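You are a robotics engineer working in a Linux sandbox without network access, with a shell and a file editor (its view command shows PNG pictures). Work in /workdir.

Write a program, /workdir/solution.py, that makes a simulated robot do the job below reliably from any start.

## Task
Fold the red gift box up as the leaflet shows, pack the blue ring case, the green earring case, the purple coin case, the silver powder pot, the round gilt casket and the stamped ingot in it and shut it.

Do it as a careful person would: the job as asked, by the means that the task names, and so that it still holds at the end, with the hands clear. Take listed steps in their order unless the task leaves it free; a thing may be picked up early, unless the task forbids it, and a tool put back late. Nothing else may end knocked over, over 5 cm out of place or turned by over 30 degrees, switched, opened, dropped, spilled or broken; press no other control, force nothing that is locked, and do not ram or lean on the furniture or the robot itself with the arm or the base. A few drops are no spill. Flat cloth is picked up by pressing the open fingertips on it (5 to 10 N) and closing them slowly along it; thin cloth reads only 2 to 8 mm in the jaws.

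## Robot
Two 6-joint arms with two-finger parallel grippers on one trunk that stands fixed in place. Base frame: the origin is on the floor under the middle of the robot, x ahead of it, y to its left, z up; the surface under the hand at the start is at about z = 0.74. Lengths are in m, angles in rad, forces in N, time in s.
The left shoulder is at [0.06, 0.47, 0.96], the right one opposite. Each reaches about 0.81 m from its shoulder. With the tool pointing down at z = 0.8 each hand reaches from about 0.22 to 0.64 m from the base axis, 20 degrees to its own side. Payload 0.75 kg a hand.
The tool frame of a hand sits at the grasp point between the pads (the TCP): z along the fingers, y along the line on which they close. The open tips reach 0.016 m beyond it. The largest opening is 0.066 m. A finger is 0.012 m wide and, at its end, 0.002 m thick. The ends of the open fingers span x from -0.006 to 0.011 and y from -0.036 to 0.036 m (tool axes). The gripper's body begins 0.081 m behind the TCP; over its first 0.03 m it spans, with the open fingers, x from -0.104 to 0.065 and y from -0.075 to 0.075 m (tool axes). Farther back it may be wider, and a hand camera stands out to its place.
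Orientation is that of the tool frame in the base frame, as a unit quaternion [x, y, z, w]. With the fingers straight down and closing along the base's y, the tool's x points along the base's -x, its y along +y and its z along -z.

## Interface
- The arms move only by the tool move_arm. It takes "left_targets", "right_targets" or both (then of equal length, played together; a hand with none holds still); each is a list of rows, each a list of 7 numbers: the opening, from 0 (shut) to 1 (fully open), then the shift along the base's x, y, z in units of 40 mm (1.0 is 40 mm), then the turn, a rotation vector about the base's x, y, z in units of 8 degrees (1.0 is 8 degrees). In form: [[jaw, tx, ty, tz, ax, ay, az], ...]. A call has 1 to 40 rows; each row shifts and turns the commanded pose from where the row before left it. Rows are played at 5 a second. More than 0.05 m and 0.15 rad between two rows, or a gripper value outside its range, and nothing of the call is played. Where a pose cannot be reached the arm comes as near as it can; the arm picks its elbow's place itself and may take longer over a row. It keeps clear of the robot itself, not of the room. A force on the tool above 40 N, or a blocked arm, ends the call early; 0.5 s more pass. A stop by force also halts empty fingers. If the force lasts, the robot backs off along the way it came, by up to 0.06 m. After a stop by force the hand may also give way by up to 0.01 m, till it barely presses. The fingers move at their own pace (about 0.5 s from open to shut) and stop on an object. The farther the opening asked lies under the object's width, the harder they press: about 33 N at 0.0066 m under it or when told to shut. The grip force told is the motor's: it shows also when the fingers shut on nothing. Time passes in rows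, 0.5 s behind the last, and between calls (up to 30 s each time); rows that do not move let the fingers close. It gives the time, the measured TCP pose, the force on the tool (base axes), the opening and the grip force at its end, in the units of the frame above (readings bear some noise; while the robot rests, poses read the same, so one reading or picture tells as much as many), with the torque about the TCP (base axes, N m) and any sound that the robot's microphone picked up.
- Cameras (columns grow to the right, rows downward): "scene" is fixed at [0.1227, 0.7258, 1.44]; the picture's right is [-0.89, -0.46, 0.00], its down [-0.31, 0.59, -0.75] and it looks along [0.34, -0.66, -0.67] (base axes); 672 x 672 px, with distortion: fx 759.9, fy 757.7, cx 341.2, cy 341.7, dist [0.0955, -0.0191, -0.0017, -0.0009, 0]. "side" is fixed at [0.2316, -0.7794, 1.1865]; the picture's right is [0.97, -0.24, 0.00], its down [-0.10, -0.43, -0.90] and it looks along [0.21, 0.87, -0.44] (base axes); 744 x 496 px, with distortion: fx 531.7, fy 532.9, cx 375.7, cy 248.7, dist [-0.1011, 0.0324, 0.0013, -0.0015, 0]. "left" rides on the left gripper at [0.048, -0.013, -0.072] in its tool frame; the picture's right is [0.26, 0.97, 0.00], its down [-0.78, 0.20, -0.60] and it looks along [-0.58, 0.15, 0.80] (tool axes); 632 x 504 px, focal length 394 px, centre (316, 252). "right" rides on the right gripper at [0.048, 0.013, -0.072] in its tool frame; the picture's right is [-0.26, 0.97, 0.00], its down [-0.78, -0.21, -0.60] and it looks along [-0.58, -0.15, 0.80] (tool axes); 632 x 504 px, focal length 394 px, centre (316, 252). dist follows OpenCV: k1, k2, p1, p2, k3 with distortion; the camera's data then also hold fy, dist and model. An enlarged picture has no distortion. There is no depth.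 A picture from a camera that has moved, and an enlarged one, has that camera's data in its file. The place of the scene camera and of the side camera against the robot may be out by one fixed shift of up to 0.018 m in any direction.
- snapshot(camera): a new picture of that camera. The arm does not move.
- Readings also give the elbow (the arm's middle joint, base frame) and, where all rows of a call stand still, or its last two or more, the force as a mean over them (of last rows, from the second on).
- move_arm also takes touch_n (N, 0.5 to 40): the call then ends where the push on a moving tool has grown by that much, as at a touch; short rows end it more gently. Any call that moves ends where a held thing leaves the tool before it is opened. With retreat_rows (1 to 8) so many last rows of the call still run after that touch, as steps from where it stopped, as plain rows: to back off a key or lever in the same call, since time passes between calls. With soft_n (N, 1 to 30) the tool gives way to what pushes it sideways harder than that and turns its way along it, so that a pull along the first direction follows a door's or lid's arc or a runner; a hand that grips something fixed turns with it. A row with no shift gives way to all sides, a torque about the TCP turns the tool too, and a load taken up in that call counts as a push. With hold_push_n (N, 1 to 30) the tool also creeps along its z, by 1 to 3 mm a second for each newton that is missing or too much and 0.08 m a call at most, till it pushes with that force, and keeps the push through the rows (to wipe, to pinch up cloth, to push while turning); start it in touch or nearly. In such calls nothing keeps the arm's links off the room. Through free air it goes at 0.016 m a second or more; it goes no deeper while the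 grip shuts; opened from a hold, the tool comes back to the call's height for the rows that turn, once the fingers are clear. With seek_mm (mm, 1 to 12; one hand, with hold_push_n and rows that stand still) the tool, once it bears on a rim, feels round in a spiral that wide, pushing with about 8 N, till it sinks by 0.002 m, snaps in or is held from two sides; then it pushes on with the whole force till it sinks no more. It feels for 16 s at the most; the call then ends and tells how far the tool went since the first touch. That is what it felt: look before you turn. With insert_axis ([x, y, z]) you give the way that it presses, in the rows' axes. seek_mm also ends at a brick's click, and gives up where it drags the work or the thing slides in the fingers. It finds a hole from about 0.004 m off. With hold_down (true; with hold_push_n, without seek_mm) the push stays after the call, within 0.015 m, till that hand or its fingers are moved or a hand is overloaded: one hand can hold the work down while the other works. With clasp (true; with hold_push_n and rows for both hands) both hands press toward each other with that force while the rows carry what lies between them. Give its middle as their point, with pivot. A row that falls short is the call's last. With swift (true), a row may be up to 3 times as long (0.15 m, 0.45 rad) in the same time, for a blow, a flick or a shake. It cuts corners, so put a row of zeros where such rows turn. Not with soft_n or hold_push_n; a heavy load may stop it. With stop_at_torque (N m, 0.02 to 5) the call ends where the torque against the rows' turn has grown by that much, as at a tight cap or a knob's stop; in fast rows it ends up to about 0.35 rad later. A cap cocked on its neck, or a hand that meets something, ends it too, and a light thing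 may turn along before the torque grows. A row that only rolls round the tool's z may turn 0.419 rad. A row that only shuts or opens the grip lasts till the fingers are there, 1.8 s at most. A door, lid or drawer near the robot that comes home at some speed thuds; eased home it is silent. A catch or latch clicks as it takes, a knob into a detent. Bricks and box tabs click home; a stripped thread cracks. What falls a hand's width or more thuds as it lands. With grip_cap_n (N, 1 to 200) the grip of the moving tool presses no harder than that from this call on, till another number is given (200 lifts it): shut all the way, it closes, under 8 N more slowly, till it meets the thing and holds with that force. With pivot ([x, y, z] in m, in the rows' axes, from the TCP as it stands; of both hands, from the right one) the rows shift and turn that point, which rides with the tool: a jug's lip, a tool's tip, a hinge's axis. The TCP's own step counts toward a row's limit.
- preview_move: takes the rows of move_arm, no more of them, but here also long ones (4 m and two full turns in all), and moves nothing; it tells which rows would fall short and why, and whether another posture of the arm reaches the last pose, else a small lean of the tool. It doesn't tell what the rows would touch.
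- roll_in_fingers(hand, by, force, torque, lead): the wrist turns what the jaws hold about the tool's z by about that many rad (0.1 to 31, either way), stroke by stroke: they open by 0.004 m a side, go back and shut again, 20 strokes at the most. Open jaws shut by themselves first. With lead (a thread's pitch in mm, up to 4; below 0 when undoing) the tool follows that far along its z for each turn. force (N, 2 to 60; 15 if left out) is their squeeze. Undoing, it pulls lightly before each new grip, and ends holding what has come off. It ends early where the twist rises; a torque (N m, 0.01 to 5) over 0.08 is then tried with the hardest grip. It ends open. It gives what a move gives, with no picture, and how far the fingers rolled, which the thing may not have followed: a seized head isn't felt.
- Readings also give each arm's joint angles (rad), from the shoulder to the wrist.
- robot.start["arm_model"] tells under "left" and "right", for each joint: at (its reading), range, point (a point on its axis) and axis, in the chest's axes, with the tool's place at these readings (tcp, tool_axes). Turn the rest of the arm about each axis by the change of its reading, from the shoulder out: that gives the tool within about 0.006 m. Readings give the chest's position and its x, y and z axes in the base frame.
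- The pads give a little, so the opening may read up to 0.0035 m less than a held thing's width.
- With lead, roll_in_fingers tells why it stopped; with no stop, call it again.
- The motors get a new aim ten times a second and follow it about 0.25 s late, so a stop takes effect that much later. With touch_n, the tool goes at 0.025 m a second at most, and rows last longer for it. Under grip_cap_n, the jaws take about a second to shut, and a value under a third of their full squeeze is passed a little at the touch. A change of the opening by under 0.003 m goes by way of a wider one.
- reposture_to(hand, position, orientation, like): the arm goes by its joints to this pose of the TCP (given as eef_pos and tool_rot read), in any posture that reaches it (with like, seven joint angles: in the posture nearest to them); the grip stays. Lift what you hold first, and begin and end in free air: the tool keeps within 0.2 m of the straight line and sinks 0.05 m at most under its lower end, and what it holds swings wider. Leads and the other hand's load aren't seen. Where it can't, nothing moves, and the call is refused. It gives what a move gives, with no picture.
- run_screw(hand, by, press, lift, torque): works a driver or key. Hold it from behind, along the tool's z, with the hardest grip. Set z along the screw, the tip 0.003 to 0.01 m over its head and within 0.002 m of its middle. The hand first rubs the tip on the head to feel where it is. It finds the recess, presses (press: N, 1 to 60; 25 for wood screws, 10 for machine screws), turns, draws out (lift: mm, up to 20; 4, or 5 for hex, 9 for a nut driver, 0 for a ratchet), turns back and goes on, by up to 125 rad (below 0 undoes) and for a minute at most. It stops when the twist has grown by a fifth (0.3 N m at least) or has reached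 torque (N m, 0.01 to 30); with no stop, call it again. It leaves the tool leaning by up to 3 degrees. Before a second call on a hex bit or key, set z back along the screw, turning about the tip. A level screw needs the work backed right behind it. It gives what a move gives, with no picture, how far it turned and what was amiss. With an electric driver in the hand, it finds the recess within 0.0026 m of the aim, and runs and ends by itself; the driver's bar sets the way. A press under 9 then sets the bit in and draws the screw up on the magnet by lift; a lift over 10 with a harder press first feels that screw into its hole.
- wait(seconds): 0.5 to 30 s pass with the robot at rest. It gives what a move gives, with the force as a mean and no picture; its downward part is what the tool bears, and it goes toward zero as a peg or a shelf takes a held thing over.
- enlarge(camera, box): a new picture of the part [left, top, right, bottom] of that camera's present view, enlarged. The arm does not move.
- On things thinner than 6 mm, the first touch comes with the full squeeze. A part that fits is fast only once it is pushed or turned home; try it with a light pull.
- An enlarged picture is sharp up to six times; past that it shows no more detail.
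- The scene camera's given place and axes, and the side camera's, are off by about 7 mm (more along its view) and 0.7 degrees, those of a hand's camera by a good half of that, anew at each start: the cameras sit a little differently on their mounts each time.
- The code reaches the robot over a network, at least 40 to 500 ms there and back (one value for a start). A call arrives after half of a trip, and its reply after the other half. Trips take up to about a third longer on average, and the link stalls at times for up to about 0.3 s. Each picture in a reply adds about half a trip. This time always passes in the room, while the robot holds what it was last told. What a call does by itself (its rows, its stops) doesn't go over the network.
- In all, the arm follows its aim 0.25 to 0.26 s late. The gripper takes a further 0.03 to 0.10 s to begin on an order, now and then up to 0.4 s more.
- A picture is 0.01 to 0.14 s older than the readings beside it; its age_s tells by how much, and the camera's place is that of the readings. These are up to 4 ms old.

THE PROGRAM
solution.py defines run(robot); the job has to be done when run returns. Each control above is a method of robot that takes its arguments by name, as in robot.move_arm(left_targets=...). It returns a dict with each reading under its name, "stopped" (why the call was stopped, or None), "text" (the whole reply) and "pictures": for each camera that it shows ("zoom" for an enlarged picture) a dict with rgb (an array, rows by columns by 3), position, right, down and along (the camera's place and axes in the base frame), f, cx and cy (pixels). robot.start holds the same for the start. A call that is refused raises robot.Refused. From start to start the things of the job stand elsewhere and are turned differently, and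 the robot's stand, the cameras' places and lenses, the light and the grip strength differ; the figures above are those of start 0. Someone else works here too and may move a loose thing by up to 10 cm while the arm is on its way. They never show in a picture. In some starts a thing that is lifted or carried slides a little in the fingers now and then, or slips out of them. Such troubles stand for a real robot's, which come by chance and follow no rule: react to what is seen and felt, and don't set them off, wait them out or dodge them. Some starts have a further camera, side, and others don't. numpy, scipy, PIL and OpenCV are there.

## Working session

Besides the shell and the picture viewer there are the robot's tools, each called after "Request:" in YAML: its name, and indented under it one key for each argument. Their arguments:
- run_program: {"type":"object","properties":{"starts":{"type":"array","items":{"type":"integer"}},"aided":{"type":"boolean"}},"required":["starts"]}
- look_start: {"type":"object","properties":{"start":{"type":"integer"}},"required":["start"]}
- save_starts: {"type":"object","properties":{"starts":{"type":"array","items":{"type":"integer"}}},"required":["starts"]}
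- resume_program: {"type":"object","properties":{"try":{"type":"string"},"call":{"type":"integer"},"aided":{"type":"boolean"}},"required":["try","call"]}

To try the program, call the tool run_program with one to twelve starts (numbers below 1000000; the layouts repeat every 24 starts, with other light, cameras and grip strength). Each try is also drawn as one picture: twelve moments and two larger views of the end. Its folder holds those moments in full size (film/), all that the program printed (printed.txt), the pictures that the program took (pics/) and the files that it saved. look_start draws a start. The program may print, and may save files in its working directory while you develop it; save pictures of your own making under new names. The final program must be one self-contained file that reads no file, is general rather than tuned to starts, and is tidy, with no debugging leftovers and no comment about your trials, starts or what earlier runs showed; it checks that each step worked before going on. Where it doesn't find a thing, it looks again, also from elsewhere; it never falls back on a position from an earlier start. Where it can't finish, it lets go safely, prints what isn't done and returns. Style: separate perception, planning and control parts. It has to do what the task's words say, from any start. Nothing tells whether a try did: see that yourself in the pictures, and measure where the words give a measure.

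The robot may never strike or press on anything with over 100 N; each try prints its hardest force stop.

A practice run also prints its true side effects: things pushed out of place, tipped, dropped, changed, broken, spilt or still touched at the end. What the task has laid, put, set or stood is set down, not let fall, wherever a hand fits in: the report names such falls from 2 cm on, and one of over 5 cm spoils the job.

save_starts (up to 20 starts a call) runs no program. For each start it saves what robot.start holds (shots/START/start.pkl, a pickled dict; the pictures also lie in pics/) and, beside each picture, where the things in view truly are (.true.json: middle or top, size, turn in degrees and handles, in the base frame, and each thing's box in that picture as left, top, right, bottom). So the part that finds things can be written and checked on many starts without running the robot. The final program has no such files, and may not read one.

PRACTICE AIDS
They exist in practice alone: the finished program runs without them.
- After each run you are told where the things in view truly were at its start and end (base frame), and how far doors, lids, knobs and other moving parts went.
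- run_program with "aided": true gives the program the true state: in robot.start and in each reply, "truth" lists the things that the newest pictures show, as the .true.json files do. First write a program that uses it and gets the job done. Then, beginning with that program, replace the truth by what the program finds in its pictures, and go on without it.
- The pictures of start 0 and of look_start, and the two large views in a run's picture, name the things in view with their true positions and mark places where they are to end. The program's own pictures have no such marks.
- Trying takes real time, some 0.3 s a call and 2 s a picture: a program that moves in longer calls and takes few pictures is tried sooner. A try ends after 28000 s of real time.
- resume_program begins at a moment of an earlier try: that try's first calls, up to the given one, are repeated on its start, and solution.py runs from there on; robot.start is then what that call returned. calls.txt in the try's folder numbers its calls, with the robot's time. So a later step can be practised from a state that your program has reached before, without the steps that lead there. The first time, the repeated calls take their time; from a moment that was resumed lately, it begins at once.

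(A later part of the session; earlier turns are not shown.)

View /workdir/tmp/m.png

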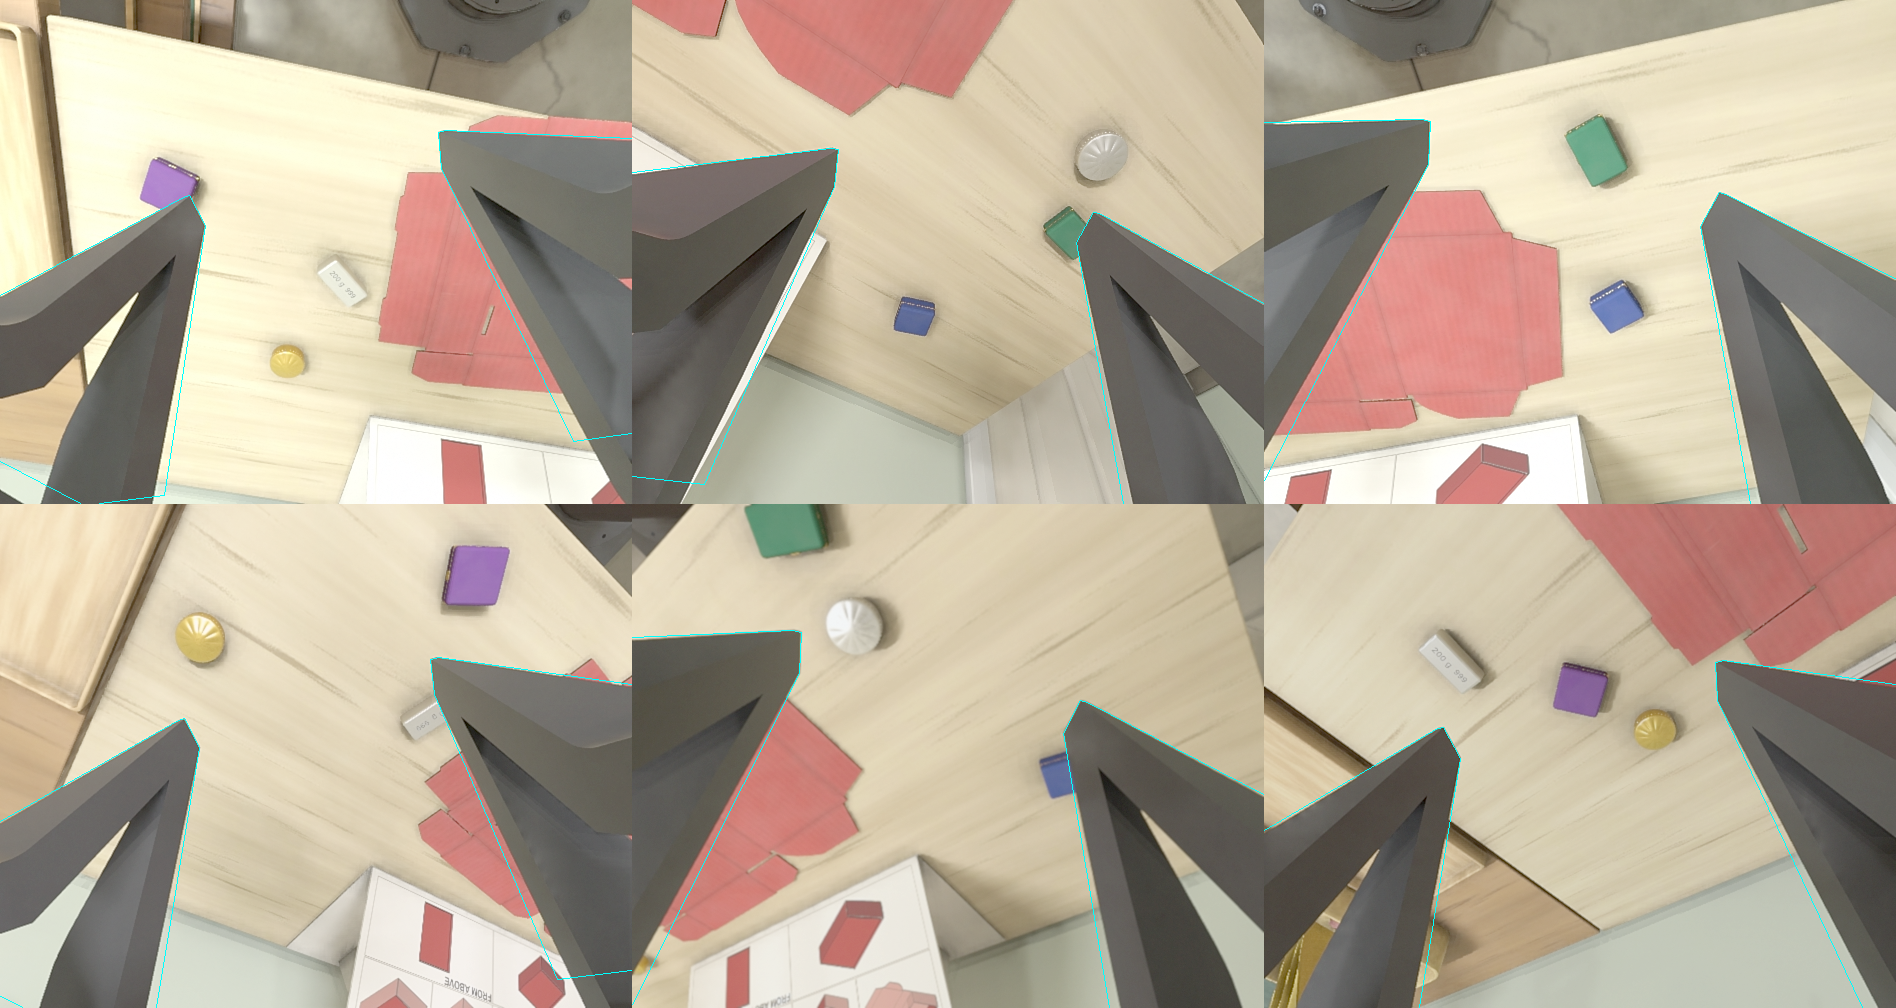

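```bash
cd /workdir && ls && wc -l src/*.py fin/*.py *.py && cat fin/1_models.py
```

```text
cal1.py
cal2.py
cal3.py
cal4.py
cal5.py
ch.py
dry.py
e1.py
e10.py
e11.py
e12.py
e13.py
e14.py
e15.py
e16.py
e17.py
e2.py
e3.py
e4.py
e5.py
e6.py
e7.py
e8.py
e9.py
exlib.py
fin
fitarm.py
fitfr.py
fitk.py
fitk2.py
kin.py
last.sh
lay.py
lg.sh
lg2.sh
lib.py
mk.sh
mz.py
pics
reach.py
rp.py
runs
shots
solution.py
src
src_015
src_019
src_020
st.py
start0
t1.py
tmp
tq.py
ts.py
util.py
   178 src/card.py
   107 src/ctl.py
    62 src/dev.py
    93 src/est.py
   286 src/fold.py
    15 src/geo.py
    27 src/job.py
    24 src/kin.py
    46 src/more1.py
    20 src/more2.py
    98 src/more3.py
   297 fin/1_models.py
    19 cal1.py
    23 cal2.py
    30 cal3.py
    21 cal4.py
    64 cal5.py
    14 ch.py
    32 dry.py
    23 e1.py
    13 e10.py
     8 e11.py
    24 e12.py
    21 e13.py
    34 e14.py
    33 e15.py
    33 e16.py
    28 e17.py
    25 e2.py
    34 e3.py
    19 e4.py
    24 e5.py
    19 e6.py
    43 e7.py
    46 e8.py
     6 e9.py
    69 exlib.py
    24 fitarm.py
    24 fitfr.py
    32 fitk.py
     7 fitk2.py
    23 kin.py
    18 lay.py
     9 lib.py
    22 mz.py
    27 reach.py
    21 rp.py
   887 solution.py
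    17 st.py
    15 t1.py
    12 tq.py
    10 ts.py
    36 util.py
  3142 total
"""Folds the red gift box, packs the six small things into it and shuts it.

The file has five parts: models (arms, card, things), perception, planning, control and the job.
Base-frame lengths are in metres. Places on the card are in millimetres in the box frame: its origin is under
the middle of the box's floor, X runs along the front wall, away from the robot, and Y runs toward the lid.
Hinge angles and tool tilts are in degrees.
"""
import re
from collections import namedtuple

import cv2
import numpy as np
from scipy.spatial.transform import Rotation

TABLE = 0.74
UP = np.array([0.0, 0.0, 1.0])


class Failed(Exception):
    """A step of the job could not be done."""


# ======================================================================================================================
# Models
# ======================================================================================================================

def unit(v):
    return np.asarray(v, float) / np.linalg.norm(v)


def turn(vector):
    return Rotation.from_rotvec(vector).as_matrix()


def rotvec(matrix):
    return Rotation.from_matrix(matrix).as_rotvec()


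def rot_y(angle):
    c, s = np.cos(angle), np.sin(angle)
    return np.array([[c, 0, s], [0, 1, 0], [-s, 0, c]])


def rot_z(angle):
    c, s = np.cos(angle), np.sin(angle)
    return np.array([[c, -s, 0], [s, c, 0], [0, 0, 1]])


def heading(degrees):
    """The unit vector of the plane at this angle."""
    return np.array([np.cos(np.radians(degrees)), np.sin(np.radians(degrees))])


def frame(z, y):
    """The axes that have this z and, as nearly as can be, this y."""
    z = unit(z)
    y = unit(y - z * np.dot(y, z))
    return np.stack([np.cross(y, z), y, z], 1)


def aim(azimuth, pitch, roll=0):
    """Tool axes that point toward the azimuth, pitched down and rolled."""
    level, (run, drop) = heading(azimuth), heading(pitch)
    return frame([*level * run, -drop], [-level[1], level[0], 0]) @ rot_z(np.radians(roll))


def plane_grid(xs, ys, z):
    x, y = np.meshgrid(xs, ys, indexing='ij')
    return np.stack([x, y, np.full_like(x, z)], -1)


# ---- The arms

SIDE = {'left': 1, 'right': -1}
UPPER_ARM, FOREARM, WRIST_TO_TCP, ELBOW_KINK = 0.3059, 0.3001, 0.1999, 0.1948
JOINT_LOW = np.array([-3.054, -1.815, 0.035, -3.054, -1.832, -3.054])
JOINT_HIGH = np.array([3.054, 1.221, 3.106, 3.054, 2.199, 3.054])
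STIFFNESS = np.array([80.0, 265.0, 290.0, 66.0, 150.0, 14.0])  # N m per rad
DEADBAND = np.array([2.5, 11.7, 8.0, 3.5, 3.5, 3.5]) / 1000  # rad by which friction lets a joint trail
WIDE = 66.0  # the largest opening, mm
TIP = np.array([0.0031, 0.0, 0.016])  # the point between the fingertips, tool frame
FINGER = np.array([[8.07, 1.78, 16], [8.07, 0, 16], [-1.79, 0, 16], [13.32, 13.15, -10], [-10.98, 2.46, -10],
                   [21, 29, -45], [21, 0, -45], [-24, 4, -45], [-24, 22, -45], [-1.79, 1.78, 16]]) / 1000
BODY = np.array([[x, y, z] for x in (-0.104, 0.065) for y in (-0.075, 0.075) for z in (-0.081, -0.111)])


def shoulder(hand):
    return np.array([0.06, 0.47 * SIDE[hand], 0.9598])


def chain(hand, q):
    """The TCP's place and axes, and each joint's place and axis."""
    side, root = SIDE[hand], shoulder(hand)
    waist = rot_z(-side * q[0])
    elbow = root + (waist @ rot_y(q[1] + ELBOW_KINK))[:, 2] * UPPER_ARM
    forearm = waist @ rot_y(q[1] + q[2])
    wrist = elbow + forearm[:, 2] * FOREARM
    rolled = forearm @ rot_z(-side * q[3])
    tool = rolled @ rot_y(q[4]) @ rot_z(-side * q[5])
    places = np.array([root, root, elbow, wrist, wrist, wrist])
    axes = np.array([-side * UP, waist[:, 1], waist[:, 1], -side * forearm[:, 2], rolled[:, 1], -side * tool[:, 2]])
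    return wrist + tool[:, 2] * WRIST_TO_TCP, tool, places, axes


def forward(hand, q):
    return chain(hand, q)[:2]


def inverse(hand, place, axes):
    """The elbow-up joint angles for a pose of the TCP, or None if it is too far."""
    side = SIDE[hand]
    wrist = place - axes[:, 2] * WRIST_TO_TCP - shoulder(hand)
    span = np.linalg.norm(wrist)
    if span > UPPER_ARM + FOREARM - 0.0005:
        return None
    waist = -side * np.arctan2(wrist[1], wrist[0])
    slope = np.arctan2(np.hypot(wrist[0], wrist[1]), wrist[2])
    upper = slope - np.arccos((UPPER_ARM ** 2 + span ** 2 - FOREARM ** 2) / (2 * UPPER_ARM * span)) - ELBOW_KINK
    fore = slope + np.arccos((FOREARM ** 2 + span ** 2 - UPPER_ARM ** 2) / (2 * FOREARM * span))
    rest = (rot_z(-side * waist) @ rot_y(fore)).T @ axes
    return np.array([waist, upper, fore - upper, -side * np.arctan2(rest[1, 2], rest[0, 2]),
                     np.arccos(np.clip(rest[2, 2], -1, 1)), -side * np.arctan2(rest[2, 1], -rest[2, 0])])


def jacobian(hand, q):
    tcp, _, places, axes = chain(hand, q)
    return np.vstack([np.cross(axes, tcp - places).T, axes.T])


def sag(hand, q):
    """How far the arm's own weight turns each joint."""
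    _, tool, places, axes = chain(hand, q)
    links = [((places[1] + places[2]) / 2, 2, 0.8), ((places[2] + places[3]) / 2, 3, 0.75),
             (places[3] + tool[:, 2] * 0.09, 6, 0.75)]
    torque = np.zeros(6)
    for middle, joints, mass in links:
        torque[:joints] -= np.cross(axes, middle - places)[:joints, 2] * 9.81 * mass
    return torque * [0, 0.0027, 0.0026, 0.02, 0.012, 0]


def finger_points(side, opening):
    """The corners of one finger in the tool frame, for an opening in mm."""
    return FINGER * [1, side, 1] + [0, side * opening / 2000, 0]


# ---- The card

THICK = 3.0
Panel = namedtuple('Panel', 'parent hinge axis outlines')


def rectangle(x0, x1, y0, y1):
    return [(x0, y0), (x1, y0), (x1, y1), (x0, y1)]


def make_panels():
    """The blank's panels, each after the one that it hangs on. Names ending in + are far, in - near."""
    floor = [rectangle(-96.6, 96.6, -61, 69), rectangle(-96.6, 96.6, -69, -65), rectangle(-96.6, -71.5, -65, -61),
             rectangle(-35, 35, -65, -61), rectangle(71.5, 96.6, -65, -61)]
    inner = [[(-91, -169), (91, -169), (93, -123), (-93, -123)], rectangle(37, 70, -172, -169),
             rectangle(-70, -37, -172, -169)]
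    panels = {
        'floor': Panel(None, (0, 0), (1, 0), floor),
        'front': Panel('floor', (0, -69), (-1, 0), [rectangle(-98.1, 98.1, -117.5, -69)]),
        'top': Panel('front', (0, -116), (-1, 0), [rectangle(-93, 93, -123, -116)]),
        'inner': Panel('top', (0, -123), (-1, 0), inner),
        'back': Panel('floor', (0, 69), (1, 0), [rectangle(-96.5, 96.5, 69, 117.1)]),
        'lid': Panel('back', (0, 116), (1, 0), [rectangle(-92.8, 92.8, 116, 245)]),
        'flap': Panel('lid', (0, 244), (1, 0), [[(-87, 244), (87, 244), (75, 282.5), (-75, 282.5)]]),
    }
    for sign, end in ((1, '+'), (-1, '-')):
        def mirrored(*outline):
            return [[(sign * x, y) for x, y in outline][::sign]]

        side = 'side' + end
        panels[side] = Panel('floor', (sign * 96.6, 0), (0, -sign), mirrored(*rectangle(96.6, 143, -67.2, 67.2)))
        panels['front ear' + end] = Panel(side, (0, -66), (-1, 0), mirrored(
            (99.6, -126), (131, -126), (141, -106), (141, -66), (99.6, -66)))
        panels['back ear' + end] = Panel(side, (0, 66), (1, 0), mirrored(
            (99.6, 66), (141, 66), (141, 101), (131, 120), (99.6, 120)))
        panels['wing' + end] = Panel('lid', (sign * 92, 0), (0, -sign), mirrored(
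            (92, 122.6), (100, 124), (110, 131.3), (119.6, 144.3), (130.5, 165.3), (130.5, 222.3), (92, 237.6)))
    return panels


PANELS = make_panels()
NAMES = list(PANELS)
HINGES = NAMES[1:]


def panel_poses(angles):
    """Each panel's turn and shift (m) in the box frame."""
    poses = {'floor': (np.eye(3), np.zeros(3))}
    for name in HINGES:
        panel = PANELS[name]
        bend = turn(np.radians(angles.get(name, 0.0)) * np.array([*panel.axis, 0.0]))
        pivot = np.array([*panel.hinge, THICK / 2]) / 1000
        axes, shift = poses[panel.parent]
        poses[name] = (axes @ bend, shift + axes @ (pivot - bend @ pivot))
    return poses


def panel_outlines(angles):
    """The panels' outlines (m) in the box frame."""
    return [np.c_[outline, np.full(len(outline), THICK)] / 1000 @ axes.T + shift
            for name, (axes, shift) in panel_poses(angles).items() for outline in PANELS[name].outlines]


def carried_by(hinges):
    """The panels that turn with these hinges."""
    names = list(hinges)
    for name in HINGES:
        if PANELS[name].parent in names and name not in names:
            names.append(name)
    return names


def is_fold(name, ends):
    """Whether the edge of a panel between these two ends (mm) is a fold, not a cut."""
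    folds = [panel for other, panel in PANELS.items() if panel.parent and name in (other, panel.parent)]
    return any(np.abs((ends - panel.hinge) @ panel.axis[::-1]).max() < 2 for panel in folds)


def make_solids():
    """The panels as convex slabs, and marks along their edges (panel, place, tangent)."""
    slabs, marks = [], []
    for index, name in enumerate(NAMES):
        for outline in PANELS[name].outlines:
            starts = np.array(outline, float)
            ends = np.roll(starts, -1, 0)
            tangents = (ends - starts) / np.linalg.norm(ends - starts, axis=1)[:, None]
            normals = np.c_[tangents[:, 1], -tangents[:, 0], np.zeros(len(starts))]
            offsets = np.r_[THICK, 0, np.sum(normals[:, :2] * starts, 1)] / 1000
            red = np.array([True, True] + [is_fold(name, np.array(edge)) for edge in zip(starts, ends)])
            slabs.append((index, np.vstack([UP, -UP, normals]), offsets, red))
            for start, end, tangent in zip(starts, ends, tangents):
                count = max(1, int(np.linalg.norm(end - start) / 4))
                marks += [[index, *(start + (end - start) * (k + 0.5) / count) / 1000, z / 1000, *tangent, 0]
                          for k in range(count) for z in (0, THICK)]
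    return slabs, np.array(marks)


SLABS, MARKS = make_solids()


def place_marks(poses, chosen):
    """The places and tangents of the chosen marks in the box frame."""
    panel = MARKS[chosen, 0].astype(int)
    axes = np.array([poses[name][0] for name in NAMES])[panel]
    shifts = np.array([poses[name][1] for name in NAMES])[panel]
    return np.einsum('nij,nj->ni', axes, MARKS[chosen, 1:4]) + shifts, np.einsum('nij,nj->ni', axes, MARKS[chosen, 4:])


def cast(poses, eye, rays):
    """For rays in the box frame: the range, the panel that is hit (-1 for none) and whether it is red there."""
    nearest, panel, red = np.full(len(rays), np.inf), np.full(len(rays), -1), np.zeros(len(rays), bool)
    for index, normals, offsets, printed in SLABS:
        axes, shift = poses[NAMES[index]]
        normals = normals @ axes.T
        slopes = rays @ normals.T
        slopes[np.abs(slopes) < 1e-12] = 1e-12
        ranges = (offsets + normals @ (shift - eye)) / slopes
        entries = np.where(slopes < 0, ranges, -np.inf)
        entry, leave = entries.max(1), np.where(slopes > 0, ranges, np.inf).min(1)
        hit = (entry < leave) & (entry > 0) & (entry < nearest)
        nearest[hit], panel[hit], red[hit] = entry[hit], index, printed[entries[hit].argmax(1)]
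    return nearest, panel, red


def rest_after(bend):
    """The angle to which a crease springs back after it was bent this far."""
    return 0.6 * max(0.0, bend - 13)


# ---- The things to pack. A tint is (log red/green, log blue/green), less that of the table's wood.

Kind = namedtuple('Kind', 'length width height round tint')
ITEMS = {
    'blue ring case': Kind(38, 38, 20, False, (-0.33, 0.85)),
    'green earring case': Kind(46, 32, 18, False, (-0.80, -0.10)),
    'purple coin case': Kind(40, 40, 16, False, (0.40, 1.00)),
    'silver powder pot': Kind(40, 40, 20, True, (-0.08, 0.15)),
    'round gilt casket': Kind(37, 37, 20, True, (0.11, -0.69)),
    'stamped ingot': Kind(50, 24, 16, False, (-0.08, 0.15)),
}


def footprint(kind, yaw, margin=0.0):
    """The corners (m) of a thing's outline about its middle, grown by a margin in mm."""
    if kind.round:
        return heading(np.arange(0, 360, 15)).T * (kind.length / 2 + margin) / 1000
    half = np.array([kind.length, kind.width]) / 2 + margin
    return np.array([[1, 1], [-1, 1], [-1, -1], [1, -1]]) * half / 1000 @ rot_z(yaw)[:2, :2].T


def radius(kind):
    return np.linalg.norm(footprint(kind, 0)[0])
```

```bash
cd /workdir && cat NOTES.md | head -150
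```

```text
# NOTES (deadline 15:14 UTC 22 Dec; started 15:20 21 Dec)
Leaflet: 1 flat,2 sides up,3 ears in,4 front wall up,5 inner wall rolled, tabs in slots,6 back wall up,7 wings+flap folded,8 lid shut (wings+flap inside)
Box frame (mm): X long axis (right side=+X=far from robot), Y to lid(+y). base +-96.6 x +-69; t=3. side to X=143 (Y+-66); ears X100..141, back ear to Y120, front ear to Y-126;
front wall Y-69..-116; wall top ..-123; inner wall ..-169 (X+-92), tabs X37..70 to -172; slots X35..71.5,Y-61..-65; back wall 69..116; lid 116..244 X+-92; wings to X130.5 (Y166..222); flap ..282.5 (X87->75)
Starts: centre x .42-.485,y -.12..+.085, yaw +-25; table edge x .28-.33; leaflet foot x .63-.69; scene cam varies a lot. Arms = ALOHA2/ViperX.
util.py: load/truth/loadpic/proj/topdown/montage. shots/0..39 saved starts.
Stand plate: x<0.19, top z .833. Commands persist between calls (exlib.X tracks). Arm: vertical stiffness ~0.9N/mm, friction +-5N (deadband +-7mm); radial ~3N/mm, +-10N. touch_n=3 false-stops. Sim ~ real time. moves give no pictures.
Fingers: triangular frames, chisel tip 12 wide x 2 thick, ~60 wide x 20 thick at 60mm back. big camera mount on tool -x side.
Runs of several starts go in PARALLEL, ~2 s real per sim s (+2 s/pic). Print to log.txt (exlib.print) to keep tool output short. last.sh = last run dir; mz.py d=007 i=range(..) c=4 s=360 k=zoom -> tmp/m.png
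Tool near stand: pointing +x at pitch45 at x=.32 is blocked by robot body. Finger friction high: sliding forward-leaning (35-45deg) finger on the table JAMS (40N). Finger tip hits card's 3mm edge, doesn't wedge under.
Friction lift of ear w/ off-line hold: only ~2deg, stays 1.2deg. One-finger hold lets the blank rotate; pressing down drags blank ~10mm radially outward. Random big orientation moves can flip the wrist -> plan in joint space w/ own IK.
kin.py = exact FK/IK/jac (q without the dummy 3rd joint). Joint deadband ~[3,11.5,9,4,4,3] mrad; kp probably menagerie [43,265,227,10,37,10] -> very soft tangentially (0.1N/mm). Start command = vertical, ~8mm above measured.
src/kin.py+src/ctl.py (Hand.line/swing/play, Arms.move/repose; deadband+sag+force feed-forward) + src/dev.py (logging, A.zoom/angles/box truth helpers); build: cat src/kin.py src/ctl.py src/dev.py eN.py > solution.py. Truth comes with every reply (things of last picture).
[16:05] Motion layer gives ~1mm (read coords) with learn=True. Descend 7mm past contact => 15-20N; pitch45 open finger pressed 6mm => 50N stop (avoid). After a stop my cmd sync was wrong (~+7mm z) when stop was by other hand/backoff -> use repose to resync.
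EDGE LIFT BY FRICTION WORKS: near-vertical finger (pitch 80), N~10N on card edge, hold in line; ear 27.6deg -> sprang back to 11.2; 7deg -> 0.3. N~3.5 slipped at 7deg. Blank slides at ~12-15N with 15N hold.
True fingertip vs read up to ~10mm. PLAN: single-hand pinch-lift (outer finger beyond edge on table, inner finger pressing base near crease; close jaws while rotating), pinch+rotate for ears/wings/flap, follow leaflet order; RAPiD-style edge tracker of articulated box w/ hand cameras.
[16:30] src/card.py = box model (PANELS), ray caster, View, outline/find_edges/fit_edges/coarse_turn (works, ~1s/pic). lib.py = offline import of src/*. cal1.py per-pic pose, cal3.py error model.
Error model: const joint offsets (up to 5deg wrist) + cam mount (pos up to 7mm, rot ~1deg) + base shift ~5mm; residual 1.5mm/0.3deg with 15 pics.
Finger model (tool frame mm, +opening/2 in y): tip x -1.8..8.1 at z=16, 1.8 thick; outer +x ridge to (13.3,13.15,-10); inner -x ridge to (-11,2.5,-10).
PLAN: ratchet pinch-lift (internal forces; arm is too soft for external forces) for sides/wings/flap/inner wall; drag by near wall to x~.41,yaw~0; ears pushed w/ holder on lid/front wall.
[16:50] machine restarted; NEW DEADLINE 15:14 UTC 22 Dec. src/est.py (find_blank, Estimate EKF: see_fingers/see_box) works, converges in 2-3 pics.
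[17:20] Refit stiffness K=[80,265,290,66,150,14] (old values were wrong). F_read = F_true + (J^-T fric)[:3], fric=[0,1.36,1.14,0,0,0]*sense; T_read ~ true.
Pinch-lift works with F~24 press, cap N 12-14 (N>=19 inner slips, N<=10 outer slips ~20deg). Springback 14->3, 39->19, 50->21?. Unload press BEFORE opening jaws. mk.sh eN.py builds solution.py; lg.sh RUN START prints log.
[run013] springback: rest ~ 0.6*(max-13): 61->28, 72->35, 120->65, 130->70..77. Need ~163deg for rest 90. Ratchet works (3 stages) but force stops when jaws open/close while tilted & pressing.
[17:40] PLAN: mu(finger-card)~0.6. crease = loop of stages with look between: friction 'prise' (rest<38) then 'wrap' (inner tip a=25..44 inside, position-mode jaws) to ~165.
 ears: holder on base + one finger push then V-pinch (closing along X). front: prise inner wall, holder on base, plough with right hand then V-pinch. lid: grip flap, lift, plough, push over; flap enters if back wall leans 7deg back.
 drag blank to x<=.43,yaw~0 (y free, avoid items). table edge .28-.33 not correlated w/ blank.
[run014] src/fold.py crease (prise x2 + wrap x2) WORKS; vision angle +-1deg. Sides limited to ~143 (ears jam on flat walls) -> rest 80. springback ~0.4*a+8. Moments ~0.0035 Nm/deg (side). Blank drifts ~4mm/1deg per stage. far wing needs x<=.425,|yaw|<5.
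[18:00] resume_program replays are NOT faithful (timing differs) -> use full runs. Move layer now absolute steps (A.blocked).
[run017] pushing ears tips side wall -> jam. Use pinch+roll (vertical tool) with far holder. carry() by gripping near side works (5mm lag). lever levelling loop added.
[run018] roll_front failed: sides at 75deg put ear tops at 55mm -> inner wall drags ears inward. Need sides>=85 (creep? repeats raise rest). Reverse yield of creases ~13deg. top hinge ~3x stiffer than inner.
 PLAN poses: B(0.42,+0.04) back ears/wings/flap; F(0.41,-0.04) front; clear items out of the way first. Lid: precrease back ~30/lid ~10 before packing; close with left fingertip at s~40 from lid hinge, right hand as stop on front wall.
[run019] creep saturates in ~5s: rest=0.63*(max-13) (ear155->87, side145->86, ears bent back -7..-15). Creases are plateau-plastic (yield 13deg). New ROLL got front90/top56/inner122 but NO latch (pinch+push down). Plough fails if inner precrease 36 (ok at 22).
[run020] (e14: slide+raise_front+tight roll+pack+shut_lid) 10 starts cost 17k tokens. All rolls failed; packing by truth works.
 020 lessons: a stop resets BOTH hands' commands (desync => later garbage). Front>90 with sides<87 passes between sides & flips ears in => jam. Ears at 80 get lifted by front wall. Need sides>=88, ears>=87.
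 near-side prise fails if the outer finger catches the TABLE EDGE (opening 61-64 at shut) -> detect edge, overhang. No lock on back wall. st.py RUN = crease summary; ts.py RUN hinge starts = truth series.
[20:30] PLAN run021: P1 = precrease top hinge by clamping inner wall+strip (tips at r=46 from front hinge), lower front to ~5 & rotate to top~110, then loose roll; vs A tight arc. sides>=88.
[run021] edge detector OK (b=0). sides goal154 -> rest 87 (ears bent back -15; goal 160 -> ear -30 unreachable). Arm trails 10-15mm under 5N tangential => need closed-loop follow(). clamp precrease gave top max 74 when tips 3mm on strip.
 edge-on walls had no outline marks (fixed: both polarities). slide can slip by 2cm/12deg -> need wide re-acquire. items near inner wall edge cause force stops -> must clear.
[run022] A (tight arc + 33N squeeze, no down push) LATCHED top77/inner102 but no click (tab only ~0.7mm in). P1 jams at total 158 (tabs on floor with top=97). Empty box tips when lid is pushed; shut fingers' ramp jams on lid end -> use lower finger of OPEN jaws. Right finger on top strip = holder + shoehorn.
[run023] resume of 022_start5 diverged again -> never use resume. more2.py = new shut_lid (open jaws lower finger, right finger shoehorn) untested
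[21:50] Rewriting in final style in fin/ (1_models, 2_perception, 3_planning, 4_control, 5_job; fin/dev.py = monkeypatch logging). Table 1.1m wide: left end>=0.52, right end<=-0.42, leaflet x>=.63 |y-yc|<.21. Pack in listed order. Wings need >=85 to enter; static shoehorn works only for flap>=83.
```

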